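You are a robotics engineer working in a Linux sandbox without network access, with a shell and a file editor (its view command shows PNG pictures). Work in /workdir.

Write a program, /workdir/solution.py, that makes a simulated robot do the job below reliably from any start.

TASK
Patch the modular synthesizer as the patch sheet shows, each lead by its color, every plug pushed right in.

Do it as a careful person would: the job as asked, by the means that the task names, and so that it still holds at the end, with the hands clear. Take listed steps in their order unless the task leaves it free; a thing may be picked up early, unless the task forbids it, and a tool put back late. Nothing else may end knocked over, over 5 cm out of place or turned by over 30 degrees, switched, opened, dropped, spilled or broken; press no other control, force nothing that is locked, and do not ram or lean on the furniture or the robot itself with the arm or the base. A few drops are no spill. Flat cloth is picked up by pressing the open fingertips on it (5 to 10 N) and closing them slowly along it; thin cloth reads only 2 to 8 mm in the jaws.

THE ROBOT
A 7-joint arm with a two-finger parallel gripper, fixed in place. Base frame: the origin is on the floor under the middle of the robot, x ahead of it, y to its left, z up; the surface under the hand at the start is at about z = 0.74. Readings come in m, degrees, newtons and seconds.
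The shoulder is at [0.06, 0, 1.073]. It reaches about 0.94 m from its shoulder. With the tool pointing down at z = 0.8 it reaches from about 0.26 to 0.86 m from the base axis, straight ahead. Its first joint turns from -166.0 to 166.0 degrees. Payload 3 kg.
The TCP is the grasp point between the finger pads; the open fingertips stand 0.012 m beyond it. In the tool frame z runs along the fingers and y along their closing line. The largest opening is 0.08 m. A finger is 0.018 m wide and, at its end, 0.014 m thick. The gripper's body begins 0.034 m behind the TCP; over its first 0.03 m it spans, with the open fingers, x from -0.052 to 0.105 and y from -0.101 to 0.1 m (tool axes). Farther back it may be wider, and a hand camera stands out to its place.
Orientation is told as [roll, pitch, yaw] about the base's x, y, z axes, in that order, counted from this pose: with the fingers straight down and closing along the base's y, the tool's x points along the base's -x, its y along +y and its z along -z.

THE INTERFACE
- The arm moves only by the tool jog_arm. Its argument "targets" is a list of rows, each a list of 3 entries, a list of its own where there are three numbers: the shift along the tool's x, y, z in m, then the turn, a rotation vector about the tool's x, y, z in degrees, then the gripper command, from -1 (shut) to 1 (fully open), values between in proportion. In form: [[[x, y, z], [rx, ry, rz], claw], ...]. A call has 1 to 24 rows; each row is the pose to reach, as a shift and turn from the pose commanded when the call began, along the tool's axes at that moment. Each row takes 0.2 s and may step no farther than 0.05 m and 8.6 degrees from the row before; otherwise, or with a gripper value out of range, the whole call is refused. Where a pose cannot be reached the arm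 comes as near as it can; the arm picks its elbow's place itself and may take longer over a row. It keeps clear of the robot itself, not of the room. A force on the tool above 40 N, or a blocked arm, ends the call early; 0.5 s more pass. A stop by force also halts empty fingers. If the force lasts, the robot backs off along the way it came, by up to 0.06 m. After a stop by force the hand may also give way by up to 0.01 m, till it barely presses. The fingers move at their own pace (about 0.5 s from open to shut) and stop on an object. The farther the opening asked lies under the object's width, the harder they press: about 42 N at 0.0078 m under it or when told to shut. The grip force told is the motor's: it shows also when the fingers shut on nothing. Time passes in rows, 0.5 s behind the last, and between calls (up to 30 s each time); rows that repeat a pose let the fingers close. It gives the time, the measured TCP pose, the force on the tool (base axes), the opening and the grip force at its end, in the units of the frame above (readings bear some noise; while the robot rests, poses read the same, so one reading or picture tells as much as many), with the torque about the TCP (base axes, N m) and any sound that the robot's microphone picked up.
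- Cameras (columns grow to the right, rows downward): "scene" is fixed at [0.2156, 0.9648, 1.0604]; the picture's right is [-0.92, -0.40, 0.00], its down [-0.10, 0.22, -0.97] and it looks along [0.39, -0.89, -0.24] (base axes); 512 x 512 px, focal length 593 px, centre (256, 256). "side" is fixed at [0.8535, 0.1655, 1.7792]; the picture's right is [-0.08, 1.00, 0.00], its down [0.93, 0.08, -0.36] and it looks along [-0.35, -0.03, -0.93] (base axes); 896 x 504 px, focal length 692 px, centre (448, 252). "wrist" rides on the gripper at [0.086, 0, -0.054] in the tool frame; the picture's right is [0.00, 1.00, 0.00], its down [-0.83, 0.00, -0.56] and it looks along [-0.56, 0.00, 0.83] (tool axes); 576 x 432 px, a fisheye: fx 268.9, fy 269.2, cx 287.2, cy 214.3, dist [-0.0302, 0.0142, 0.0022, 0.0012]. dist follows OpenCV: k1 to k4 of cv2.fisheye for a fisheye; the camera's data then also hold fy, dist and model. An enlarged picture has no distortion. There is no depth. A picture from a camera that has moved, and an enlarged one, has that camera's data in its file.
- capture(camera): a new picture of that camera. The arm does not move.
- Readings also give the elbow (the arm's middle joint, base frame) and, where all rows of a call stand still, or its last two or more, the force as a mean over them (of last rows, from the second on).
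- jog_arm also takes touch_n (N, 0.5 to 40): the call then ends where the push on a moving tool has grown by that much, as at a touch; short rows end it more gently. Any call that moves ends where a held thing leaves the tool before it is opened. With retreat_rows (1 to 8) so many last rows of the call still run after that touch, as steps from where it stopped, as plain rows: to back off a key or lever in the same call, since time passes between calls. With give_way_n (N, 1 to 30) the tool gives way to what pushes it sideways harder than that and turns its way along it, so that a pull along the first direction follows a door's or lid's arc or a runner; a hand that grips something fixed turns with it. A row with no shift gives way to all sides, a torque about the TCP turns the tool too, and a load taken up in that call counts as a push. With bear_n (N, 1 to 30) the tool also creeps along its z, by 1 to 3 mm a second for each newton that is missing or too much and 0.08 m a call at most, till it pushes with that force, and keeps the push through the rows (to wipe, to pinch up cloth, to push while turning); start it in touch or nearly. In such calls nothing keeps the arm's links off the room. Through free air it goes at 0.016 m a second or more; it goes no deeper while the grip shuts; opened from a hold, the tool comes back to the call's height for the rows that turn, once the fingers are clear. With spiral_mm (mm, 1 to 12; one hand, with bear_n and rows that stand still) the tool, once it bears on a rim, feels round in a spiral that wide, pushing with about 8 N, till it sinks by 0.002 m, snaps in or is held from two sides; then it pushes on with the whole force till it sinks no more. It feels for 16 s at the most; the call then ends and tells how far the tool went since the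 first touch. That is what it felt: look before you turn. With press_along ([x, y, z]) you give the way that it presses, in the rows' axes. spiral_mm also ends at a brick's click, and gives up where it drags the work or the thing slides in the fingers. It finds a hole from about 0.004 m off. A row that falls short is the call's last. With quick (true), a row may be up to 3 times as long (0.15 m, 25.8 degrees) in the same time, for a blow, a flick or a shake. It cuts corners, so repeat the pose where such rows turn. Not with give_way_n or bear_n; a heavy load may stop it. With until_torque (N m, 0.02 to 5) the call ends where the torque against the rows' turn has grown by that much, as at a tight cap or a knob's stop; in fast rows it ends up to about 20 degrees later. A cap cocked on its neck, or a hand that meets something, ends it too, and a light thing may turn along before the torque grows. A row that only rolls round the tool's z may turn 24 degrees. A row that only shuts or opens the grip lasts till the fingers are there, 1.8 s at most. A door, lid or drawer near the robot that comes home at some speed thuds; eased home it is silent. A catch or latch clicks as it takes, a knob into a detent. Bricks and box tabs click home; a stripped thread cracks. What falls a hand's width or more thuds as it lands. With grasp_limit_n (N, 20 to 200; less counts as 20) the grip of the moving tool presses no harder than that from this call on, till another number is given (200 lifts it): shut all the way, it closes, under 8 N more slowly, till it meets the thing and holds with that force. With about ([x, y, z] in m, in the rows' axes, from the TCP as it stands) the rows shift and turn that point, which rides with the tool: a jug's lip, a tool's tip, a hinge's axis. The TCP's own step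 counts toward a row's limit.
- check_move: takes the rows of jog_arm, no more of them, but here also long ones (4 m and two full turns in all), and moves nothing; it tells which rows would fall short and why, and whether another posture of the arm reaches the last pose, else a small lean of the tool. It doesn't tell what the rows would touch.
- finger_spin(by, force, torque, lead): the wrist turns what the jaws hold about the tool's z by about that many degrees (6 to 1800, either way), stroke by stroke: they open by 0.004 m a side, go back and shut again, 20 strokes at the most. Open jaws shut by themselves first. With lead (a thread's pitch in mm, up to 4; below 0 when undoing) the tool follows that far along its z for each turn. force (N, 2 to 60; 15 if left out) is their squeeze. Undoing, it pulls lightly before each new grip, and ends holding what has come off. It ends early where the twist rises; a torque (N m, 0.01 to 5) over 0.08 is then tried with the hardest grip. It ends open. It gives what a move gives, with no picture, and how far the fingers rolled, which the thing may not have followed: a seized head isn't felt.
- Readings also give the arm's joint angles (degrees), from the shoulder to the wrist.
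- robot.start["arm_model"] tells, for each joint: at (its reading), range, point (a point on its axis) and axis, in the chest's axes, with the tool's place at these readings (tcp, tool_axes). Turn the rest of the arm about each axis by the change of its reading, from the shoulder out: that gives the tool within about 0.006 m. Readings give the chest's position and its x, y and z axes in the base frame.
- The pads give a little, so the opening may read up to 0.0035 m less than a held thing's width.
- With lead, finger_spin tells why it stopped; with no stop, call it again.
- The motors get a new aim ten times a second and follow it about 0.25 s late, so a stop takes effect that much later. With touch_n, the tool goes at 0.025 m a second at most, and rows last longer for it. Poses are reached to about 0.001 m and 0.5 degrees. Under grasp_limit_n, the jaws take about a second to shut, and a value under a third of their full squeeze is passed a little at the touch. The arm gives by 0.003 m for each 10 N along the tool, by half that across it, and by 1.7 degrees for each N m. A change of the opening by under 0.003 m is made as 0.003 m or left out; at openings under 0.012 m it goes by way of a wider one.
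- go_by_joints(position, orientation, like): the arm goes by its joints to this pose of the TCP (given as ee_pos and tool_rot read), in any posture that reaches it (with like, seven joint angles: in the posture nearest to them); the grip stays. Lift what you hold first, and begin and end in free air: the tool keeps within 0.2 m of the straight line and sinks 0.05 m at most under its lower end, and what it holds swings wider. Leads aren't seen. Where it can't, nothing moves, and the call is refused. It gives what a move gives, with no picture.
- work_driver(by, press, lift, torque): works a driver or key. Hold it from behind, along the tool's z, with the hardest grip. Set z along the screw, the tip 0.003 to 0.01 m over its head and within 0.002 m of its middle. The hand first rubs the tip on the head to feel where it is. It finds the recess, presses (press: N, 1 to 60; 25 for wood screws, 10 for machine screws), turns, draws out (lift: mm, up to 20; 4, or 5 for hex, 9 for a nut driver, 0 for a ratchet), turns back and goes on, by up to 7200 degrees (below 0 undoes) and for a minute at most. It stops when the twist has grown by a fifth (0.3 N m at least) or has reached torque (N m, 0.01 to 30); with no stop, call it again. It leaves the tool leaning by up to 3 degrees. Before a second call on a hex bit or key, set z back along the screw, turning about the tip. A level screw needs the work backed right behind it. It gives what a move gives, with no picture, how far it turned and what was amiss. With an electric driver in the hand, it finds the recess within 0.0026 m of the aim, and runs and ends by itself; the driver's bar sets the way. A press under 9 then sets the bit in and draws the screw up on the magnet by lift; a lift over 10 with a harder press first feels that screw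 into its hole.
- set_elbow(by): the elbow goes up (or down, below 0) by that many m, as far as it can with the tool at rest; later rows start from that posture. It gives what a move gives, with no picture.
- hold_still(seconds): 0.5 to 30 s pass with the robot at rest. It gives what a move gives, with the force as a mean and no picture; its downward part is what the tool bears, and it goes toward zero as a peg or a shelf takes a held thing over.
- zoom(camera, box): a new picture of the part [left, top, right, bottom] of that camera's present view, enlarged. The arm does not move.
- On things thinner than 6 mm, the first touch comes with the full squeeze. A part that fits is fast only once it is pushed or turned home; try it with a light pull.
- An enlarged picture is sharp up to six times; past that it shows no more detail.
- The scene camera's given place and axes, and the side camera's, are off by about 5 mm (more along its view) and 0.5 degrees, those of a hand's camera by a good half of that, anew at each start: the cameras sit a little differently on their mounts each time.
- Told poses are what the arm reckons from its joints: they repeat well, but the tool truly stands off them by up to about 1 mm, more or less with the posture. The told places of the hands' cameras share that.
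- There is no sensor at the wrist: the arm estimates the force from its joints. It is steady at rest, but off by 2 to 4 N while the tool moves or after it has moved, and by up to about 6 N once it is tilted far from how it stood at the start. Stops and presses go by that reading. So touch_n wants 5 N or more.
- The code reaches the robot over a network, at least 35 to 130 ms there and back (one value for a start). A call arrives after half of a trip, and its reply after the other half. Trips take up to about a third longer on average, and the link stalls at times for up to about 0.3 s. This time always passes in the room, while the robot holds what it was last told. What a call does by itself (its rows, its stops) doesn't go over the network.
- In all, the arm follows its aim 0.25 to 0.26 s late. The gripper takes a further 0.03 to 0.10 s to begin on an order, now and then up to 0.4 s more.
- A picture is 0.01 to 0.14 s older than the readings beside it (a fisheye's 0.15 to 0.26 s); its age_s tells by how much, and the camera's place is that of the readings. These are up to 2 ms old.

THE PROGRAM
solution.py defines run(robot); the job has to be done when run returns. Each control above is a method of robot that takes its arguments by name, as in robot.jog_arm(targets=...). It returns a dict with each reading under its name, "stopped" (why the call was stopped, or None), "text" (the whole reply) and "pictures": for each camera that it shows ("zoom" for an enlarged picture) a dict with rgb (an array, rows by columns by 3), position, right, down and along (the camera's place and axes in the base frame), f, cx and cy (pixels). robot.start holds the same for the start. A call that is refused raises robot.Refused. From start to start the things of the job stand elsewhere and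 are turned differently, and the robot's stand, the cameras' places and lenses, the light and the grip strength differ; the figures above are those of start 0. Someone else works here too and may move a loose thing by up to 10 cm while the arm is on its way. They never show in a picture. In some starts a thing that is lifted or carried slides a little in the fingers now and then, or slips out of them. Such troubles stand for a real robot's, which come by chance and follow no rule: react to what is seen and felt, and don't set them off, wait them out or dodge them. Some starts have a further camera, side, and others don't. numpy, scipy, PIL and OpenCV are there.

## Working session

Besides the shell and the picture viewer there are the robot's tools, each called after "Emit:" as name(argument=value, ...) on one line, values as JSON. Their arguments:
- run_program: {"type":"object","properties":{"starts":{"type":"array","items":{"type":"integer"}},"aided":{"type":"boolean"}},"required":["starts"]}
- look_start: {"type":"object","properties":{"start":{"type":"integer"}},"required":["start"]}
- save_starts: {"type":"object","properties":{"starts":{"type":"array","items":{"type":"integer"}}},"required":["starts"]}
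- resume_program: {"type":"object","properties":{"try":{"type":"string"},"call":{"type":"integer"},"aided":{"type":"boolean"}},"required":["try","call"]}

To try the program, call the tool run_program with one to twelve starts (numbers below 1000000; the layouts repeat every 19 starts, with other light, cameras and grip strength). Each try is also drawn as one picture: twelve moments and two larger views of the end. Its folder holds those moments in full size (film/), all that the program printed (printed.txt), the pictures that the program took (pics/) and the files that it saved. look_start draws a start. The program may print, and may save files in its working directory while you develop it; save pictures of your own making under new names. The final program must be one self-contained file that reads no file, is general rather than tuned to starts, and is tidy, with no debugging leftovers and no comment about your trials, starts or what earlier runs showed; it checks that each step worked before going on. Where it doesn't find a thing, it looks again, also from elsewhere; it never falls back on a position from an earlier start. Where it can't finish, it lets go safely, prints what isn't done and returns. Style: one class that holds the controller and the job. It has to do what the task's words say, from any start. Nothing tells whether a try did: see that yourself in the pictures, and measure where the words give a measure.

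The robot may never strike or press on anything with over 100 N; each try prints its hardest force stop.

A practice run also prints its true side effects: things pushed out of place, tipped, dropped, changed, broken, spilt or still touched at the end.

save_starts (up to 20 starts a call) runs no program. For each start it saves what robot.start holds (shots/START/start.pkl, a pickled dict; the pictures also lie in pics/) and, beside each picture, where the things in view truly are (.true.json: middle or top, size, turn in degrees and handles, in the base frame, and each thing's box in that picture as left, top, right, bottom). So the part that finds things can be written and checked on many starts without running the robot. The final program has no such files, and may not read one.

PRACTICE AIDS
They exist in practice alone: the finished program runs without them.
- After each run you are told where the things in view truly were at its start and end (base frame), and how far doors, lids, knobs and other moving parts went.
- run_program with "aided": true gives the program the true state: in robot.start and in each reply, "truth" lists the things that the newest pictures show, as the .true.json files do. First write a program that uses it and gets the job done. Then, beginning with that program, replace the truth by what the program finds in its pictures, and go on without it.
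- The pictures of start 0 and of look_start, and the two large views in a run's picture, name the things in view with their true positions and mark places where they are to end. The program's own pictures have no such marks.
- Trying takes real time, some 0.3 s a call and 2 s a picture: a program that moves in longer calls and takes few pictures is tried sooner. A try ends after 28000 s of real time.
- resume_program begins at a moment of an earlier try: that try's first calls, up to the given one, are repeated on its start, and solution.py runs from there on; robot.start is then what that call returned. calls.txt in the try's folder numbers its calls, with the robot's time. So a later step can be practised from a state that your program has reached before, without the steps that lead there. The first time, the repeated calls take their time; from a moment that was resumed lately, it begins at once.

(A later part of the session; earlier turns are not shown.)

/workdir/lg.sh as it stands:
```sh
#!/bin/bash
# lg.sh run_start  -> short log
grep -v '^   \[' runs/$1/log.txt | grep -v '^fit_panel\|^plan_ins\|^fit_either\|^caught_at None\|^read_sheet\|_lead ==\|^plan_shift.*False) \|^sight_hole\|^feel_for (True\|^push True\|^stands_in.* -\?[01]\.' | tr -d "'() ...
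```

```bash
cd /workdir; cat src/p6_insert.py src/p7_job.py src/p9_tail.py src/dev.py
```

```text
    # ------------------------------------------------------------------ pushing plugs in

    def first_way(self, grasp, lean, jack, side, out):
        """The way for a lead's first plug: it lifts the lead and lands the other plug before the case."""
        height = self.TABLE_Z + self.HANG
        over = np.r_[self.from_panel(-out, np.clip(self.JACKS[jack][1] + 0.03 * side, -0.14, 0.14))[:2], height]
        droop = 0.09 * self.panel_axes()[0]     # the free plug hangs this far behind the held one
        points = np.array(self.route(np.r_[grasp[0][:2], height] + droop, over + droop)) - droop
        axes = self.attitude(self.case[3], lean)
        return [self.above(grasp, 0.04), (points[0], grasp[1])] + [(point, axes) for point in points[1:]]

    def second_way(self, grasp, axes, jack, first):
        """The way for a lead's second plug: up and back, so that the loop comes to lie behind the jacks."""
        u, v = self.JACKS[jack]
        between = (v + self.JACKS[first][1]) / 2
        back = max(b for b in (0.0, 0.03, 0.06) if b == 0 or self.is_free(
            [(self.from_panel(b, between, 0.11), axes)], 0.05))
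        return [self.above(grasp, 0.04), self.above(grasp, 0.1), (self.from_panel(u, between, 0.18), axes),
                (self.from_panel(u + back, between, 0.13), axes)]

    def plan_insertion(self, plug, jack, first=None, side=0):
        """A grasp and a way that take a plug to a jack, or None; first is the jack with the other plug."""
        best = (0.06, None)
        for out, turn, lean in itertools.product((0.25,) if first else (0.25, 0.215), (0.0, 0.2, -0.2, 0.45, -0.45),
                                                 (0.66, 0.78)):
            grasp = self.grasp_pose(plug, lean)
            tip = (plug[0] - self.PIN * plug[1] - grasp[0]) @ grasp[1]
            axes = self.attitude(self.case[3] + turn, lean - np.pi / 2)
            home = (self.from_panel(*self.JACKS[jack], -self.PIN) - axes @ tip, axes)
            if best[0] > 0.12 or not self.is_free([grasp, home]):
                continue
            way = self.second_way(grasp, axes, jack, first) if first else self.first_way(grasp, lean, jack, side, out)
            poses = self.in_steps(way + [self.above(home, self.PIN + 0.035)])
            course, room = self.plan([home, *poses[::-1], grasp, self.above(grasp, self.OVER)])
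            if room - 0.1 * abs(turn) > best[0] and self.is_free(poses):
                best = (room - 0.1 * abs(turn), (grasp, course[-1], poses, course[-3:0:-1]))
        return best[1]

    def sight_hole(self, jack):
        """Where a jack is as seen from just above it; only errors across the line of sight show."""
        hole = self.from_panel(*self.JACKS[jack])
        picture = self.zoom(hole + np.outer((-0.055, 0.055), self.panel_axes()[1]))
        seen = self.sight_jacks(picture, 0.006)
        if not seen:
            return None
        error = np.r_[np.median([seen[name] - self.JACKS[name] for name in seen], axis=0), 0] @ self.panel_axes()
        sight = self.unit(hole - picture["position"])
        return hole + error - (error @ sight) * sight

    def sight_tip(self, colour, front, axis):
        """The held plug's tip in the tool frame; None if the plug has turned in the fingers."""
        position, axes = self.pose
        held = (position + axes @ front, axes @ axis)
        picture = self.zoom(held[0] + np.outer((-0.022, 0.046), held[1]))
        turned, share = self.fit_plug([picture], colour, held, (0.003, 0.001, 0.001, 0.005, 0.15), axes[:, 1])
        if share > 0.4 and turned[1] @ held[1] < np.cos(0.3):
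            return None
        seen, share = self.fit_plug([picture], colour, held, (0.003, 0.001, 0.0001, 0.005, 0.002), axes[:, 1])
        seen = seen if share > 0.3 else held
        return (seen[0] - self.PIN * seen[1] - position) @ axes

    def move_tip(self, tip, point, axes, **options):
        """Moves a point of the tool frame to a place; returns the height at which it ends."""
        self.jog(point - self.pose[1] @ tip, axes, **options)
        return (self.pose[0] + self.pose[1] @ tip)[2]

    def feel_for(self, hole, tip):
        """Feels for a hole with the pin's tip; tells whether the pin has sunk into it."""
        axes = self.pose[1]
        for u, v in ((0, 0), (1.8, 0), (-1.8, 0), (3.6, 0), (-3.6, 0), (0.9, 1.5), (-0.9, -1.5), (-0.9, 1.5),
                     (0.9, -1.5), (5.4, 0), (-5.4, 0)):
            aim = hole + (v * axes[:, 1] - u * self.unit(axes[:, 0] * (1, 1, 0))) / 1000
            self.move_tip(tip, aim + 0.004 * self.UP, axes, step=0.015, rest=2)
            self.move_tip(tip, aim + 0.003 * self.UP, axes, rest=2)
            if self.move_tip(tip, aim - 0.007 * self.UP, axes, step=0.001, rest=2, touch_n=7) < hole[2] - 0.0025:
                return True
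            self.jog(self.pose[0] + 0.006 * self.UP)
        return False

    def push(self, depth):
        """Pushes straight down by that much at the most, and eases off; tells whether a plug snapped in."""
        self.jog(self.pose[0] - depth * self.UP, step=0.001, rest=3, touch_n=28)
        snapped = "snap" in self.state["text"]
        self.jog(self.pose[0] + 0.00022 * max(0, self.state["wrist_force"][2] - 3) * self.UP, rest=2)
        return snapped

    def put_aside(self, colour, plug, grasp, jack):
        """Takes the held plug from over the panel to a free spot before the case."""
        self.jog(self.pose[0] + 0.05 * self.UP, step=0.005)
        v = self.JACKS[jack][1]
        beside = 0.0 if colour in self.seated.values() else -0.12 * np.sign(v)
        for spot in self.parking_spots(colour, self.from_panel(-0.18, v + beside, -self.CASE_HEIGHT),
                                       self.from_panel(-0.14, v, -self.CASE_HEIGHT)):
            end = self.release_pose(plug, grasp, spot)
            poses = self.in_steps([self.above(self.pose, 0.05), self.above(end, 0.14), self.above(end, 0.04)])
            course, _ = self.plan([*poses, end], from_here=True)
            if course and self.is_free(poses):
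                self.carry(poses, course)
                self.last_seen[colour] = end[0]
                return self.lay_down(end)
        return None

    def insert(self, colour, plug, jack, way):
        """Takes a lying plug and pushes it into a jack."""
        grasp, joints, poses, course = way
        rising = sum(np.allclose(pose[0][:2], grasp[0][:2]) for pose in poses)
        plug = self.take(colour, plug, grasp, joints)
        if self.state["opening"] > 0.0125:
            raise self.Trouble("the fingers got more than the plug")
        grasp = position, axes = self.pose
        front, axis = (plug[0] - position) @ axes * (1, 0, 1), self.unit(plug[1] @ axes * (1, 0, 1))
        self.jog(position + 0.04 * self.UP)
        self.carry(poses[1:rising], course[1:rising], limit=11)
        self.carry(poses[rising:], course[rising:])
        self.settle()
        hole, tip = self.sight_hole(jack), self.sight_tip(colour, front, axis)
        if hole is None or tip is None or not self.feel_for(hole, tip):
            self.put_aside(colour, plug, grasp, jack)
            raise self.Trouble("the plug did not find its jack")
        snapped = self.push((self.pose[0] + self.pose[1] @ tip - hole)[2] + self.PIN + 0.005)
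        self.set_opening(self.GAP)
        self.seated[jack], self.trail = colour, []
        self.last_seen[colour] = self.from_panel(-0.15, self.JACKS[jack][1], -self.CASE_HEIGHT)
        position, axes = self.pose
        self.jog(position - 0.04 * axes[:, 2], step=0.01)
        self.jog(position - 0.06 * axes[:, 2] + 0.07 * self.UP)
        if not snapped:
            self.make_sure(jack)

    def press_home(self, jack):
        """Shuts the fingertips on a standing plug's boot and presses on the shoulder of its barrel."""
        for turn, pitch in itertools.product((0, 0.4, -0.4), (-0.15, 0.15, -0.45)):
            axes = self.attitude(self.case[3] + turn, pitch)
            grasp = (self.from_panel(*self.JACKS[jack], 0.036) - 0.012 * axes[:, 2], axes)
            start = (grasp[0] + 0.07 * self.UP - 0.03 * self.level(self.case[3] + turn), axes)
            course, room = self.plan([start, grasp])
            if room > 0.1 and self.hand_clearance(*grasp) > 0.002:
                self.set_opening(self.GAP)
                self.travel(start, course[0])
                self.jog(*grasp, step=0.005, rest=2, touch_n=10)
                self.set_opening(0.0)
                if 0.002 < self.state["opening"] < 0.013:
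                    self.push(0.02)
                self.set_opening(self.GAP)
                self.jog(*start, step=0.015)
                return

    def make_sure(self, jack):
        """Looks at the plug in a jack, and presses it home as long as it stands proud."""
        colour, spot = self.seated[jack], self.from_panel(*self.JACKS[jack])
        for turn in (0.3, -0.3, 0.0, 0.7, -0.7, 0.0):
            self.look_at(spot + 0.015 * self.UP, 0.22, self.case[3] + turn, -0.4)
            picture = self.zoom(spot + np.outer((-0.02, 0.05), self.UP))
            proud = self.stands_in(picture, colour, jack)
            if proud is None and jack in self.sight_jacks(picture, 0.003, among=[jack]):
                del self.seated[jack]
                raise self.Trouble(f"its plug was not in {jack}")
            if proud is not None and proud < 0.002:
                self.sure.add(jack)
                return
            if proud is not None:
                self.press_home(jack)
        raise self.Trouble(f"its plug was not seen to be right in {jack}")

    # ------------------------------------------------------------------ the job

    def free_lead(self, colour, plugs, pinch, hidden):
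        """Pulls a lead out from under the case, or first moves the case if a foot stands in its loop."""
        inward = self.unit((pinch - np.mean([self.middle(plug) for plug in plugs], axis=0)) * (1, 1, 0))
        u, v, _ = self.to_panel(pinch)
        foot = self.from_panel(self.FRONT_FOOT[0], self.FRONT_FOOT[1] * np.sign(v)) - pinch
        across = np.cross(inward, foot)[2]
        if abs(across) < 0.025 + 0.01 * self.snags[colour] and foot @ inward < hidden / 2:
            self.snags[colour] = 0
            return self.move_case(np.sign(v), np.sign(across))
        self.pulls[colour] += 1
        outward = self.unit(np.array([-1, 0, 0] if u < -0.06 else [-0.4, np.sign(v), 0])) @ self.panel_axes()
        for share, rise, turn, plug in itertools.product((1, 0.6), (0.25, 0.5), (0, 0.4, -0.4, 0.8, -0.8), plugs):
            length = np.linalg.norm(self.tail(plug) - pinch) + share * (hidden + 0.02)
            way = Rotation.from_rotvec(turn * self.UP).apply(outward) * np.cos(rise) + self.UP * np.sin(rise)
            pull = pinch + length * way - self.tail(plug)
            goal = self.grasp_pose(plug, 0.0)
            if self.plan([(goal[0] + pull, goal[1])])[1] > 0.25:
                other = plugs[0] if plug is plugs[-1] else plugs[-1]
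                spots = self.parking_spots(colour, self.middle(plug) + pull * (1, 1, 0), self.middle(other))
                if self.shift(colour, plug, spots[:2], pull):
                    return None
        raise self.Trouble("no way was found to pull it from under the case")

    def begin_lead(self, colour, jacks, troubles):
        """One step toward a lead's first plug: frees the lead, lays a plug ready or pushes it in."""
        plugs, crowding = self.find_plugs(colour, 2)
        caught = self.pulls[colour] < 3 + self.snags[colour] and self.caught_at(colour)
        if caught:
            return self.free_lead(colour, plugs, *caught)
        choices = sorted(zip(plugs, plugs[::-1], crowding), reverse=troubles % 2 == 1, key=lambda choice: (
            choice[2] - min(self.case_distance(self.middle(choice[0])), 0.12)))
        jacks = sorted(jacks, key=lambda name: self.JACKS[name][1])
        for plug, other, crowded in choices:
            left = np.cross(plug[1], self.middle(other) - self.middle(plug))[2] >= 0
            jack = jacks[0 if left else 1]
            way = crowded < 0.04 and self.plan_insertion(plug, jack, side=1 if left else -1)
            if way:
                return self.insert(colour, plug, jack, way)
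        for plug, other, _ in choices:
            spots = self.parking_spots(colour, self.middle(plug), self.middle(other), self.middle(plug))
            if self.shift(colour, plug, (spot for spot in spots if self.plan_insertion(spot, jacks[0]))):
                return None
        raise self.Trouble("no way was found to take a plug")

    def finish_lead(self, colour, jacks):
        """One step toward a lead's second plug: lays it ready or pushes it in."""
        jack, first = sorted(jacks, key=lambda name: name in self.seated)
        (plug,), (crowded,) = self.find_plugs(colour, 1)
        way = crowded < 0.04 and self.plan_insertion(plug, jack, first)
        if way:
            return self.insert(colour, plug, jack, way)
        spots = self.parking_spots(colour, self.from_panel(-0.18, self.JACKS[first][1], -self.CASE_HEIGHT),
                                   self.middle(plug))
        spots.sort(key=lambda spot: not self.plan_insertion(spot, jack, first))
        if not self.shift(colour, plug, spots):
            raise self.Trouble("no way was found to take the plug")
        return None

    def stir(self, colour):
        """Drags a lead aside by its cable, so that its plugs come to lie otherwise."""
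        place = self.last_seen.setdefault(colour, self.from_panel(-0.14, 0, -self.CASE_HEIGHT))
        self.look_at(place, 0.32, self.case[3], 0.4)
        self.overview = self.capture()
        piece = self.cable_piece(colour)
        if piece and not self.caught_at(colour):
            middle = self.middle(piece)
            aside = middle + 0.1 * self.unit(middle - place)
            self.shift(colour, piece, self.parking_spots(colour, aside, middle, place), by_cable=True)

    def recover(self):
        """Takes a held plug back to where it was picked up, and lifts the hand clear."""
        if self.trail and self.state["opening"] > 0.001:
            try:
                for pose, joints in self.trail[:0:-1]:
                    self.glide(pose, joints)
                self.lay_down(self.trail[0][0])
            except self.Trouble:
                self.jog(self.trail[0][0][0] + 0.01 * self.UP, step=0.01, touch_n=10)
        self.trail = []
        self.set_opening(max(self.opening, self.GAP))
        self.jog(np.r_[self.pose[0][:2], max(self.pose[0][2], self.TABLE_Z + 0.14)])

    def attempt(self, colour, step, *arguments):
        """Runs a step and clears up after it if it goes wrong; tells whether it worked."""
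        try:
            step(*arguments)
            return True
        except (self.Trouble, self.robot.Refused) as trouble:
            print(f"{colour} lead: {trouble}")
            self.snags[colour] += isinstance(trouble, self.Snag)
            self.recover()
            return False

    def advance(self, colour, jacks, troubles):
        """The next step for a lead."""
        self.check_case()
        if any(jack in self.seated for jack in jacks):
            self.finish_lead(colour, jacks)
        else:
            self.begin_lead(colour, jacks, troubles)

    def patch_lead(self, colour, jacks):
        """Works on a lead until both its plugs are in, or too much has gone wrong."""
        troubles = 0
        for _ in range(12):
            if troubles == 4 or all(jack in self.seated for jack in jacks):
                return
            if not self.attempt(colour, self.advance, colour, jacks, troubles):
                troubles += 1
                if troubles % 2 == 0:
                    self.attempt(colour, self.stir, colour)

    def patch_row(self, patch):
        """Patches some leads and looks all plugs over, again and again while something is amiss."""
        for _ in range(3):
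            for colour, jacks in patch.items():
                self.patch_lead(colour, jacks)
            self.sure.clear()
            self.attempt("any", self.check_case)
            for jack, colour in list(self.seated.items()):
                self.attempt(colour, self.make_sure, jack)
            if all(jack in self.seated for jacks in patch.values() for jack in jacks):
                return

    def survey(self):
        """Finds the synthesizer, reads the sheet and notes where the leads lie."""
        self.find_case()
        self.calibrate()
        patch = self.read_sheet()
        for v in (0.33, -0.33):
            place = self.from_panel(-0.07, v, -self.CASE_HEIGHT)
            self.look_at(place, 0.36, self.case[3], 0.3)
            picture = self.capture()
            for colour in patch:
                spots = [spot for spot in self.plug_spots(picture, colour, place) if self.to_panel(spot)[0] < 0.08]
                if len(spots) >= 2:
                    self.last_seen[colour] = np.median(spots, axis=0)
        return patch

    def run(self):
        """The job: the back row of jacks first, since plugs in the front row would be in the hand's way."""
        for _ in range(3):
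            try:
                patch = self.survey()
                break
            except (self.Trouble, self.robot.Refused) as trouble:
                print(trouble)
        else:
            print("Not done: no lead is patched.")
            return
        order = sorted(patch, key=lambda colour: abs(self.to_panel(self.last_seen.get(colour, self.case[:3]))[1]))
        rows = {colour: min(self.JACKS[jack][0] for jack in patch[colour]) for colour in order}
        for row in sorted(set(rows.values()), reverse=True):
            self.patch_row({colour: patch[colour] for colour in order if rows[colour] == row})
        self.attempt("any", self.check_case)
        missing = [f"{colour} plug in {jack}" for colour in patch for jack in patch[colour] if jack not in self.sure]
        print("Not done: " + ", ".join(missing) if missing else "All leads are patched.")


def run(robot):
    Patcher(robot).run()


# ======================= dev harness =======================
import time, pickle, traceback, json
LOG = open('log.txt', 'w')
def log(*a):
    print(*a, file=LOG); LOG.flush()
def r4(x, n=4): return np.round(np.asarray(x, float), n).tolist()
class Proxy:
    def __init__(s, robot):
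        s._r = robot; s.start = robot.start; s.Refused = robot.Refused; s.n = 0; s.truth = None; s.t = 0
    def __getattr__(s, name):
        f = getattr(s._r, name)
        def g(**kw):
            s.n += 1
            try: o = f(**kw)
            except s.Refused as e:
                log(f'   [{s.n}] {name} REFUSED {e} {str(kw)[:0] + str([r4(v, 2) for v in kw.values()]) if name[0] == "g" else ""}'); s.n -= 1; raise
            if 'truth' in o: s.truth = o['truth']
            s.t = o.get('t', s.t)
            if name in ('jog_arm', 'go_by_joints'):
                heard = [l for l in o['text'].split('\n') if l.startswith('heard')]
                log(f"   [{s.n}] {name[:3]} t{o['t']} p{o['ee_pos']} r{o['tool_rot']} F{o['wrist_force']} op{o['opening']} q{np.round(o['joint angles']).astype(int).tolist()}", (o['stopped'] or '')[:60], *heard)
            elif name in ('capture', 'zoom'):
                log(f'   [{s.n}] {name}')
            return o
        return g
def trace(name, show=lambda s, a, r: ''):
    f = getattr(Patcher, name)
    def g(s, *a, **k):
        t = time.process_time()
        try: r = f(s, *a, **k)
        except Patcher.Trouble as e:
            log(f'{name} TROUBLE {e}'); raise
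        log(f'{name} {show(s, a, r)} ' + (f'cpu{time.process_time()-t:.0f}' if time.process_time()-t > 3 else ''))
        return r
    setattr(Patcher, name, g)
trace('fit_panel', lambda s, a, r: (r, [len(f) for _, f in a[0]], r4(s.case), r4(s.mount * 1000, 1)))
def pl(s, plug):
    a = plug[1] @ s.panel_axes().T
    return f"{np.round(s.to_panel(s.middle(plug)) * 1000).astype(int).tolist()} hd{np.degrees(np.arctan2(a[1], a[0])):.0f} tl{np.degrees(np.arcsin(a[2])):.0f}"
def true_err(s, colour, plug):
    T = [t for t in (s.robot.truth or []) if t['name'] == colour + ' patch plug']
    if not T: return ''
    c = plug[0] + 0.0115 * plug[1]; t = min(T, key=lambda t: np.linalg.norm(t['centre'] - c))
    return f"err{r4((np.array(t['centre']) - c) @ s.panel_axes().T * 1000, 1)} T{90 - t.get('tilt', 0)}"
trace('find_plugs', lambda s, a, r: (a[0], [pl(s, p) + f' cr{c:.2f} ' + true_err(s, a[0], p) for p, c in zip(r[0], r[1])]))
trace('caught_at', lambda s, a, r: r and (r4(s.to_panel(r[0]), 3), round(r[1], 3)))
def att(s, R): return np.round(Rotation.from_matrix(s.panel_axes() @ R @ s.TOOL_DOWN).as_euler('xyz', degrees=True)).astype(int).tolist()
trace('take', lambda s, a, r: (a[0], att(s, a[2][1]), pl(s, r), true_err(s, a[0] or '', r)))
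trace('plan_insertion', lambda s, a, r: (pl(s, a[0]), a[1], r is not None))
trace('plan_shift', lambda s, a, r: (pl(s, a[0]), '->', pl(s, a[1]), len(a) > 2 and a[2] is not None and r4(a[2] @ s.panel_axes().T, 2), r is not None))
trace('feel_for', lambda s, a, r: (r, att(s, s.pose[1])))
trace('push', lambda s, a, r: r)
trace('move_case', lambda s, a, r: r4(a))
trace('put_aside'); trace('stir'); trace('press_home')
trace('cable_piece', lambda s, a, r: r and pl(s, r))
trace('sight_hole', lambda s, a, r: (a[0], r is not None and r4((s.to_panel(r) - np.r_[s.JACKS[a[0]], 0]) * 1000, 1)))
def tip_err(s, a, r):
    T = [t for t in (s.robot.truth or []) if t['name'] == a[0] + ' patch plug']
    if not T or r is None: return r is not None
    t = min(T, key=lambda t: np.linalg.norm(t['centre'] - s.pose[0]))
    return r4((np.array(t['centre']) - 0.0255 * s.UP - s.pose[0] - s.pose[1] @ r) @ s.panel_axes().T * 1000, 1), 'T', t.get('tilt')
trace('sight_tip', tip_err)
trace('stands_in', lambda s, a, r: (a[1:], r and round(float(r) * 1000, 2)))
trace('fit_either_way', lambda s, a, r: (len(a[0]), pl(s, r[0]), round(r[1], 2), true_err(s, a[1], r[0])))
trace('read_sheet', lambda s, a, r: len(r))
trace('find_case', lambda s, a, r: r4(s.case))
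for name in ('begin_lead', 'finish_lead'): trace(name, lambda s, a, r: '=' * 10)
def run(robot):
    s = Patcher(Proxy(robot))
    try: s.run()
    finally: log('END', s.robot.t, 'cpu', time.process_time())
```

```bash
cd /workdir; ls runs | tail -30; ./lg.sh 023_start11 170 | head -150
```

```text
015_start8
015_start9
016_start11
017_start11
017_start12
017_start17
017_start8
018_start12
019_start12
020_start12
020_start8
021_start12
022_start0
022_start1
022_start10
022_start11
022_start12
022_start13
022_start14
022_start2
022_start3
022_start4
022_start8
022_start9
023_start11
023_start12
023_start14
023_start17
023_start5
023_start8
find_case [0.4736 0.5449 0.787 0.6507] 
find_plugs blue [[-171 141 -40] hd1 tl0 cr0.00 [-171 179 -40] hd1 tl0 cr0.00] 
caught_at [-0.076 0.162 -0.041] 0.17 
move_case [1.0 1.0] 
find_case [0.4592 0.5674 0.787 0.5986] 
find_plugs blue [[-174 105 -40] hd8 tl0 cr0.00 [-172 147 -40] hd15 tl0 cr0.00] 
caught_at [-0.076 0.145 -0.041] 0.161 
move_case [1.0 1.0] 
find_case [0.4407 0.5896 0.787 0.5478] 
find_plugs blue [[-172 70 -40] hd21 tl0 cr0.00 [-170 116 -40] hd27 tl1 cr0.00] 
caught_at [-0.076 0.133 -0.041] 0.152 
plan_shift [-172 70 -40] hd21 tl0 -> [-279 144 -41] hd0 tl0 [-0.18 0.06 0.07] True 
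take blue [0 0 21] [-172 69 -41] hd21 tl0 
find_case [0.4131 0.5534 0.787 0.7781] 
find_plugs blue [[-179 156 -40] hd5 tl0 cr0.00 [-214 214 -39] hd16 tl3 cr0.00] 
caught_at [-0.076 0.16 -0.041] 0.075 
move_case [1.0 1.0] 
find_case [0.3925 0.572 0.787 0.7268] 
find_plugs blue [[-185 119 -40] hd7 tl0 cr0.00 [-228 176 -39] hd16 tl3 cr0.00] 
caught_at [-0.076 0.128 -0.041] 0.069 
plan_shift [-185 119 -40] hd7 tl0 -> [-201 122 -41] hd0 tl0 [-0.08 0.01 0.04] True 
take blue [0 0 7] [-185 119 -41] hd7 tl0 
find_plugs blue [[-189 108 -39] hd81 tl-5 cr0.00] 
take blue [0 49 81] [-189 109 -39] hd84 tl-5 
sight_tip [3.5 -0.9 -0.5] T 4 
push False 
stands_in blue AMPLIFIER IN 3.37 
press_home  
find_plugs blue [[-113 -94 -25] hd13 tl39 cr0.00] 
take blue [0 -2 13] [-113 -94 -25] hd13 tl40 
sight_tip [1.9 -1.2 -1.3] T 1 
push False 
stands_in blue FILTER OUT 4.69 
push False 
press_home  
stands_in blue FILTER OUT 4.29 
press_home  
find_plugs yellow [[10 -370 -40] hd22 tl0 cr0.00 [-4 -335 -40] hd22 tl0 cr0.00] 
take yellow [0 37 22] [-4 -335 -41] hd22 tl0 
sight_tip [0.4 -0.5 -0.3] T 5 
push False 
stands_in yellow SEQUENCER PITCH 5.43 
push False 
press_home  
stands_in yellow SEQUENCER PITCH 5.79 
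push False 
press_home  
stands_in yellow SEQUENCER PITCH 5.65 
push False 
press_home  
stands_in yellow SEQUENCER PITCH 5.74 
push False 
press_home  
stands_in yellow SEQUENCER PITCH 5.14 
push False 
press_home  
stands_in yellow SEQUENCER PITCH 4.81 
push False 
press_home  
begin_lead TROUBLE its plug was not seen to be right in SEQUENCER PITCH
find_plugs yellow [[-143 144 -32] hd-8 tl25 cr0.00] 
take yellow [0 13 -8] [-144 144 -32] hd-8 tl25 
sight_tip [1.4 -0.8 0.1] T 0 
push False 
stands_in yellow OSCILLATOR PITCH 4.28 
push False 
press_home  
stands_in yellow OSCILLATOR PITCH 4.29 
push False 
press_home  
stands_in yellow OSCILLATOR PITCH 3.77 
push False 
press_home  
stands_in yellow OSCILLATOR PITCH 3.16 
press_home  
find_plugs red [[-109 -377 -41] hd-26 tl0 cr0.00 [-126 -411 -40] hd-26 tl0 cr0.00] 
take red [0 45 -26] [-109 -377 -41] hd-26 tl0 
sight_tip [1.1 -0.4 -0.8] T 1 
find_plugs red [[-138 -3 -31] hd3 tl28 cr0.00] 
take red [0 10 3] [-138 -2 -31] hd3 tl28 
sight_tip [1.9 -0.6 -0.6] T 1 
stands_in yellow SEQUENCER PITCH 5.7 
push False 
press_home  
stands_in yellow SEQUENCER PITCH 5.38 
push False 
press_home  
stands_in yellow SEQUENCER PITCH 5.4 
push False 
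press_home  
stands_in yellow SEQUENCER PITCH 5.45 
push False 
press_home  
stands_in yellow SEQUENCER PITCH 5.0 
push False 
press_home  
stands_in yellow SEQUENCER PITCH 4.93 
push False 
press_home  
find_plugs green [[-67 290 -40] hd-25 tl1 cr0.00 [-98 265 -41] hd-26 tl1 cr0.00] 
plan_shift [-67 290 -40] hd-25 tl1 -> [-172 289 -41] hd0 tl0 False True 
take green [0 -1 -25] [-68 290 -41] hd-26 tl0 
find_plugs green [[-99 266 -41] hd-26 tl-0 cr0.19 [-173 286 -40] hd-31 tl1 cr0.00] 
caught_at [0.011 0.209 -0.041] 0.092 
plan_shift [-99 266 -41] hd-26 tl-0 -> [-213 333 -41] hd0 tl0 [-0.06 0.1 0.05] True 
take green [0 0 -26] [-99 266 -41] hd-26 tl0 
find_plugs green [[-175 344 -41] hd-4 tl1 cr0.00 [-187 263 -39] hd41 tl-0 cr0.00] 
take green [0 37 -4] [-174 345 -41] hd-3 tl0 
sight_tip [0.7 -0.8 -1.1] T 5 
push False 
stands_in green SEQUENCER GATE 4.41 
push False 
press_home  
stands_in green SEQUENCER GATE 4.18 
push False 
press_home  
stands_in green SEQUENCER GATE 4.19 
push False 
press_home  
stands_in green SEQUENCER GATE 4.03 
push False 
press_home  
stands_in green SEQUENCER GATE 4.29 
push False 
press_home  
stands_in green SEQUENCER GATE 4.15 
press_home  
begin_lead TROUBLE its plug was not seen to be right in SEQUENCER GATE
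find_plugs green [[-86 79 -24] hd1 tl45 cr0.00] 
take green [0 -7 1] [-85 80 -23] hd1 tl45 
sight_tip [0.0 -0.7 -0.9] T 2 
find_plugs purple [[-154 -466 -41] hd-33 tl-1 cr0.00 [-175 -498 -41] hd-33 tl-0 cr0.00] 
take purple [0 39 -33] [-154 -466 -41] hd-33 tl0 
sight_tip [0.2 -0.7 -0.8] T 1 
find_plugs purple [[-149 -20 -33] hd-12 tl24 cr0.00] 
take purple [0 20 -12] [-149 -20 -33] hd-12 tl24 
sight_tip [0.0 -0.9 -1.0] T 1 
push False 
stands_in yellow SEQUENCER PITCH 5.59 
push False 
press_home  
stands_in yellow SEQUENCER PITCH 5.4 
push False 
press_home  
stands_in yellow SEQUENCER PITCH 5.07 
push False 
press_home  
stands_in yellow SEQUENCER PITCH 6.08 
push False 
press_home  
```

View /workdir/view/lay.png

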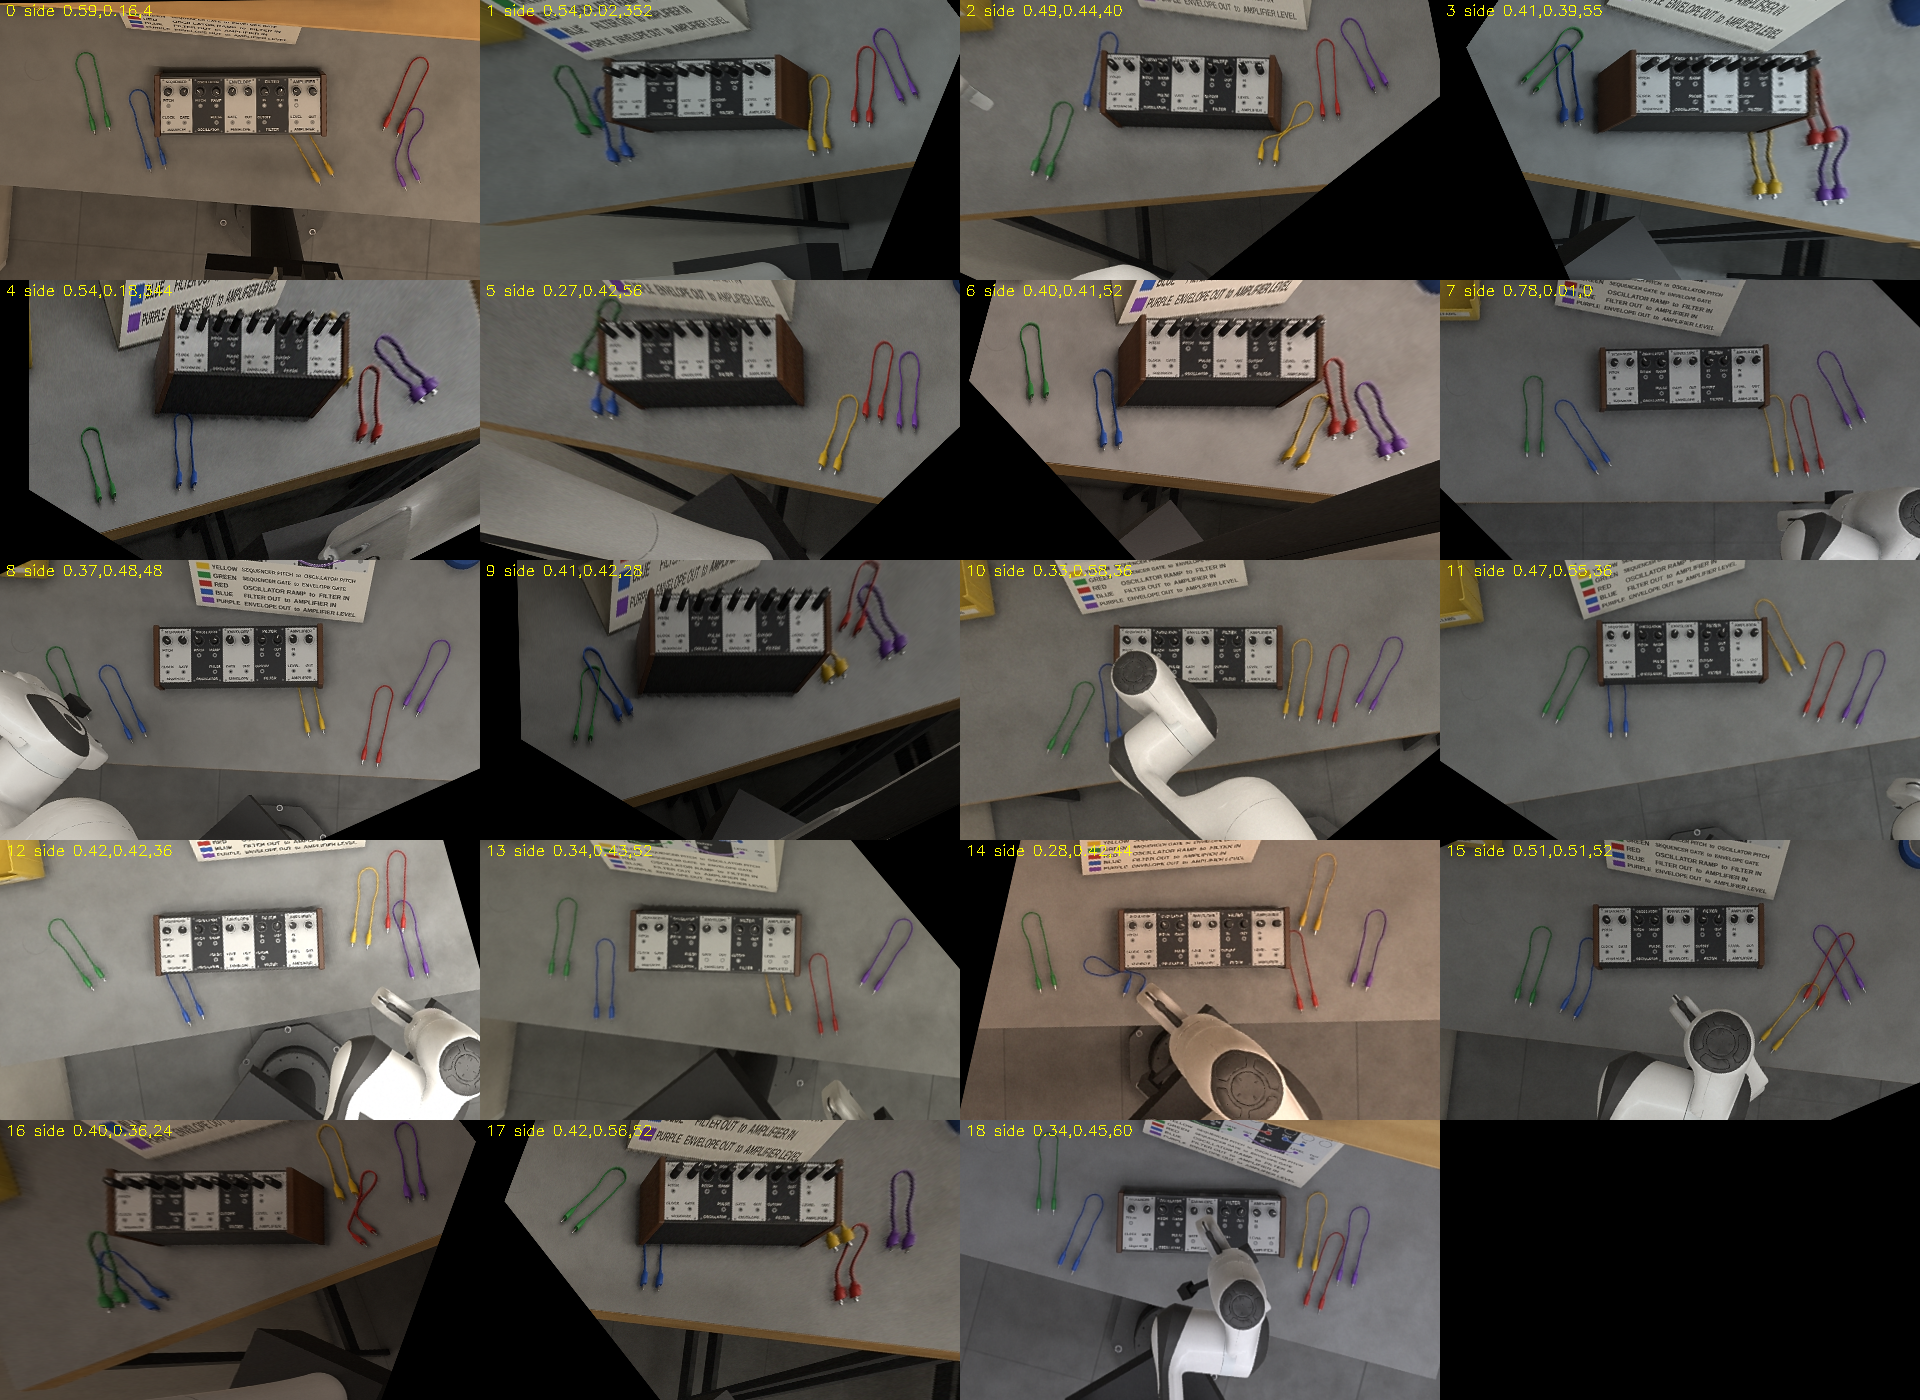

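```bash
cd /workdir; grep -n -B3 '^push' runs/023_start11/log.txt | grep -v '^--' | sed 's/ q\[.*\]//' | cut -c1-220 | head -90
```

```text
301-feel_for (True, [0, -45, 0]) 
302-   [288] jog t368.7 p[0.4702, 0.4644, 0.8079] r[0.2, -46.0, 41.4] F[3.2, -2.3, 18.6] op0.0108 
303-   [289] jog t369.9 p[0.4703, 0.4644, 0.8079] r[0.2, -45.7, 41.4] F[3.3, -1.7, 11.9] op0.0108 
304:push False 
314-   [299] jog t386.3 p[0.4792, 0.4712, 0.8348] r[0.0, -8.6, 41.7] F[3.0, 0.6, 1.8] op0.0047 
315-   [300] jog t391.2 p[0.4802, 0.4731, 0.8292] r[-0.1, -9.3, 41.9] F[1.6, 1.2, 2.8] op0.0049 stopped in row 22: the force on the tool changed by as much  heard: snap
316-   [301] jog t392.3 p[0.4803, 0.4731, 0.8292] r[-0.1, -9.3, 41.8] F[1.3, 1.4, 2.5] op0.0049 
317:push True 
360-feel_for (True, [0, -52, 0]) 
361-   [342] jog t446.8 p[0.4472, 0.4947, 0.807] r[-0.4, -53.0, 42.0] F[2.7, -1.5, 23.6] op0.0107 
362-   [343] jog t447.9 p[0.4472, 0.4947, 0.807] r[-0.4, -52.8, 42.0] F[2.4, -0.2, 13.2] op0.0107 
363:push False 
373-   [353] jog t463.9 p[0.4535, 0.4993, 0.8351] r[0.0, -8.3, 41.7] F[1.4, 1.2, 0.7] op0.0046 
374-   [354] jog t468.5 p[0.4539, 0.5002, 0.83] r[0.3, -8.4, 41.7] F[-1.1, 1.2, 3.3] op0.0059 stopped in row 20: the force on the tool changed by as much 
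375-   [355] jog t469.7 p[0.4539, 0.4998, 0.83] r[0.5, -8.7, 41.7] F[-0.2, 4.0, 3.2] op0.0059 
376:push False 
386-   [364] jog t484.2 p[0.4542, 0.5001, 0.8348] r[-0.3, -8.7, 41.6] F[1.1, 1.3, 1.5] op0.0049 
387-   [365] jog t489.6 p[0.4544, 0.5014, 0.8261] r[-0.3, -9.2, 41.7] F[-0.3, -4.0, 24.3] op0.0059  heard: snap
388-   [366] jog t490.8 p[0.4545, 0.5013, 0.8261] r[-0.2, -9.0, 41.7] F[1.6, 0.1, 13.7] op0.0059 
389:push True 
453-feel_for (True, [0, -52, 0]) 
454-   [427] jog t580.8 p[0.2724, 0.6949, 0.8107] r[0.6, -52.9, 40.9] F[0.9, -3.0, 27.0] op0.0108 
455-   [428] jog t581.9 p[0.2724, 0.6948, 0.8107] r[0.5, -52.8, 41.0] F[1.5, -0.2, 15.5] op0.0108 
456:push False 
471-   [440] jog t600.7 p[0.2776, 0.6987, 0.8349] r[0.1, -8.6, 41.5] F[4.2, 1.6, 0.8] op0.0048 
472-   [441] jog t606.0 p[0.2775, 0.7008, 0.8312] r[0.5, -9.3, 41.4] F[0.0, -5.3, 26.3] op0.0056 
473-   [442] jog t607.2 p[0.2775, 0.7008, 0.8312] r[0.4, -9.2, 41.5] F[1.1, -1.7, 18.7] op0.0056 
474:push False 
484-   [451] jog t622.1 p[0.2773, 0.6984, 0.8351] r[-0.1, -8.6, 41.6] F[1.6, 0.8, 2.4] op0.0049 
485-   [452] jog t626.7 p[0.2765, 0.6996, 0.8333] r[0.2, -8.7, 41.7] F[2.5, 1.8, 4.8] op0.0053 stopped in row 20: the force on the tool changed by as much 
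486-   [453] jog t627.9 p[0.2763, 0.6985, 0.8338] r[0.3, -8.8, 41.7] F[2.3, 1.8, 4.0] op0.0053 
487:push False 
497-   [462] jog t641.8 p[0.2783, 0.6985, 0.8338] r[0.0, -8.4, 41.6] F[1.7, 1.5, 3.4] op0.0055 
498-   [463] jog t646.8 p[0.2782, 0.7011, 0.831] r[0.4, -9.2, 41.5] F[0.6, -1.2, 5.7] op0.0059 stopped in row 22: the force on the tool changed by as much 
499-   [464] jog t648.0 p[0.2783, 0.7012, 0.8311] r[0.3, -9.1, 41.4] F[0.9, -2.3, 4.4] op0.0059 
500:push False 
510-   [473] jog t662.8 p[0.2783, 0.6986, 0.8353] r[-0.2, -8.8, 41.8] F[1.1, 0.3, 1.5] op0.0049 
511-   [474] jog t667.4 p[0.2777, 0.6998, 0.8332] r[-0.2, -8.9, 41.8] F[1.4, -0.2, 2.1] op0.0055 stopped in row 20: the force on the tool changed by as much 
512-   [475] jog t668.6 p[0.2774, 0.6989, 0.8332] r[0.0, -9.1, 41.8] F[0.1, 2.2, 0.3] op0.0055 
513:push False 
523-   [484] jog t683.9 p[0.2773, 0.6981, 0.8344] r[-0.2, -8.8, 41.6] F[2.3, 0.9, 1.6] op0.0052 
524-   [485] jog t688.6 p[0.2774, 0.7001, 0.8334] r[0.2, -8.9, 41.6] F[0.6, 2.7, 3.0] op0.0053 stopped in row 21: the force on the tool changed by as much 
525-   [486] jog t689.8 p[0.2775, 0.6985, 0.8333] r[0.2, -9.0, 41.6] F[0.4, 3.0, 3.6] op0.0053 
526:push False 
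536-   [495] jog t703.5 p[0.2768, 0.6985, 0.8341] r[0.0, -8.7, 41.7] F[1.3, 1.4, 0.7] op0.0052 
537-   [496] jog t708.6 p[0.2776, 0.7004, 0.8304] r[0.1, -9.5, 41.6] F[2.2, -2.2, 4.1] op0.0059 stopped in row 23: the force on the tool changed by as much 
538-   [497] jog t709.8 p[0.2776, 0.7004, 0.8305] r[0.1, -9.5, 41.6] F[2.1, -1.5, 3.7] op0.0059 
539:push False 
581-feel_for (True, [0, -52, 0]) 
582-   [537] jog t760.4 p[0.3209, 0.6369, 0.8088] r[0.6, -53.1, 40.9] F[2.7, -0.5, 17.3] op0.0109 
583-   [538] jog t761.6 p[0.3209, 0.637, 0.8089] r[0.4, -52.9, 41.2] F[2.6, 0.3, 10.2] op0.0109 
584:push False 
594-   [548] jog t777.4 p[0.3287, 0.6421, 0.8352] r[0.0, -8.7, 41.7] F[0.5, 1.2, -1.1] op0.0046 
595-   [549] jog t782.0 p[0.3281, 0.6434, 0.8332] r[-0.1, -9.1, 41.7] F[0.3, 0.5, 1.4] op0.0049 stopped in row 20: the force on the tool changed by as much 
596-   [550] jog t783.1 p[0.3289, 0.6425, 0.8331] r[0.3, -8.7, 41.7] F[0.5, 2.9, 0.3] op0.0052 
597:push False 
607-   [559] jog t797.5 p[0.3287, 0.6418, 0.835] r[0.0, -9.0, 41.6] F[0.3, 1.7, 1.7] op0.0047 
608-   [560] jog t802.8 p[0.3293, 0.6445, 0.8302] r[0.4, -9.6, 41.5] F[-0.2, -2.7, 25.2] op0.0059 
609-   [561] jog t804.0 p[0.3292, 0.6443, 0.8302] r[0.3, -9.5, 41.5] F[0.4, -0.8, 18.2] op0.0059 
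610:push False 
620-   [570] jog t818.3 p[0.3282, 0.6425, 0.836] r[0.0, -8.6, 41.6] F[-0.1, 0.2, 1.0] op0.0046 
621-   [571] jog t823.7 p[0.3291, 0.6446, 0.8308] r[0.4, -9.3, 41.6] F[-1.3, -5.1, 26.5] op0.0056 
622-   [572] jog t824.8 p[0.3289, 0.6442, 0.8303] r[0.3, -9.1, 41.6] F[0.1, -2.9, 16.7] op0.0056 
623:push False 
633-   [581] jog t840.8 p[0.3281, 0.6412, 0.8349] r[-0.3, -8.3, 41.7] F[2.8, 1.3, 1.7] op0.0047 
634-   [582] jog t845.6 p[0.3283, 0.6427, 0.8286] r[-0.4, -8.7, 41.7] F[1.8, 0.2, 0.1] op0.0055 stopped in row 21: the force on the tool changed by as much  heard: snap
635-   [583] jog t846.8 p[0.3282, 0.6421, 0.8288] r[-0.2, -8.9, 41.7] F[2.0, 1.6, 0.2] op0.0055 
636:push True 
695-feel_for (True, [0, -45, 0]) 
696-   [640] jog t930.9 p[0.3469, 0.6083, 0.8057] r[0.0, -45.7, 41.2] F[1.5, -3.0, 16.1] op0.0108  heard: snap
697-   [641] jog t932.0 p[0.3469, 0.6084, 0.8057] r[0.0, -45.7, 41.3] F[1.8, -1.7, 10.4] op0.0108 
698:push True 
742-feel_for (True, [0, -52, 0]) 
743-   [684] jog t989.5 p[0.422, 0.5233, 0.806] r[-0.2, -52.8, 41.9] F[1.4, -1.8, 17.6] op0.0111  heard: snap
744-   [685] jog t990.7 p[0.4221, 0.5232, 0.806] r[-0.1, -52.6, 41.8] F[1.4, -0.9, 10.4] op0.0111 
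745:push True 
767-   [707] jog t1019.8 p[0.2772, 0.6989, 0.8355] r[0.0, -8.6, 41.7] F[1.5, 2.2, 3.3] op0.0048 
768-   [708] jog t1025.2 p[0.2773, 0.7004, 0.8305] r[0.3, -9.2, 41.7] F[0.3, -3.2, 30.1] op0.0059 
769-   [709] jog t1026.3 p[0.2773, 0.7004, 0.8305] r[0.3, -9.1, 41.7] F[1.3, 1.0, 20.1] op0.0059 
770:push False 
780-   [718] jog t1041.1 p[0.277, 0.6989, 0.835] r[0.0, -8.6, 41.5] F[0.6, -0.3, 0.4] op0.0049 
781-   [719] jog t1045.6 p[0.2767, 0.7, 0.8332] r[0.2, -9.0, 41.5] F[1.4, -0.4, 3.7] op0.0055 stopped in row 20: the force on the tool changed by as much 
782-   [720] jog t1046.8 p[0.2764, 0.6991, 0.8332] r[0.3, -8.8, 41.5] F[2.3, 1.3, 3.7] op0.0055 
783:push False 
793-   [729] jog t1060.9 p[0.278, 0.6988, 0.8357] r[-0.3, -8.5, 41.4] F[2.8, 1.2, 1.0] op0.0049 
794-   [730] jog t1065.5 p[0.278, 0.7008, 0.8328] r[0.1, -9.2, 41.4] F[1.8, 0.8, 3.3] op0.0055 stopped in row 20: the force on the tool changed by as much 
795-   [731] jog t1066.6 p[0.278, 0.7008, 0.8329] r[0.1, -9.2, 41.4] F[1.6, 1.1, 2.4] op0.0055 
796:push False 
806-   [740] jog t1081.0 p[0.2778, 0.6987, 0.835] r[-0.2, -8.8, 41.9] F[1.6, 0.6, 1.5] op0.0049 
807-   [741] jog t1085.4 p[0.2774, 0.7004, 0.8333] r[-0.1, -8.8, 41.9] F[0.3, -1.4, 4.0] op0.0051 stopped in row 19: the force on the tool changed by as much 
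```

```bash
cd /workdir; for r in runs/022_start* runs/023_start*; do echo $r $(grep -c '^push True' $r/log.txt) $(grep -c '^push False' $r/log.txt) $(grep -c '^press_home' $r/log.txt) $(grep END $r/log.txt); done; ls runs/023_start11
```

```text
runs/022_start0 0 0 0
runs/022_start1 0 0 0
runs/022_start10 0 0 0
runs/022_start11 0 0 0
runs/022_start12 0 0 0
runs/022_start13 0 0 0
runs/022_start14 0 0 0
runs/022_start2 0 0 0
runs/022_start3 0 0 0
runs/022_start4 0 0 0
runs/022_start8 0 0 0
runs/022_start9 0 0 0
runs/023_start11 8 33 31 END 1820.9 cpu 57.695934591
runs/023_start12 6 0 0 END 5499.5 cpu 210.299406134
runs/023_start14 6 0 0 END 3375.9 cpu 222.800406617
runs/023_start17 6 7 6 END 5453.0 cpu 311.780064088
runs/023_start5 9 8 7 END 1813.5 cpu 67.646065331
runs/023_start8 9 1 0 END 1094.3 cpu 38.019811492
calls.txt
film
film.png
log.txt
pics
printed.txt
solution.py
```

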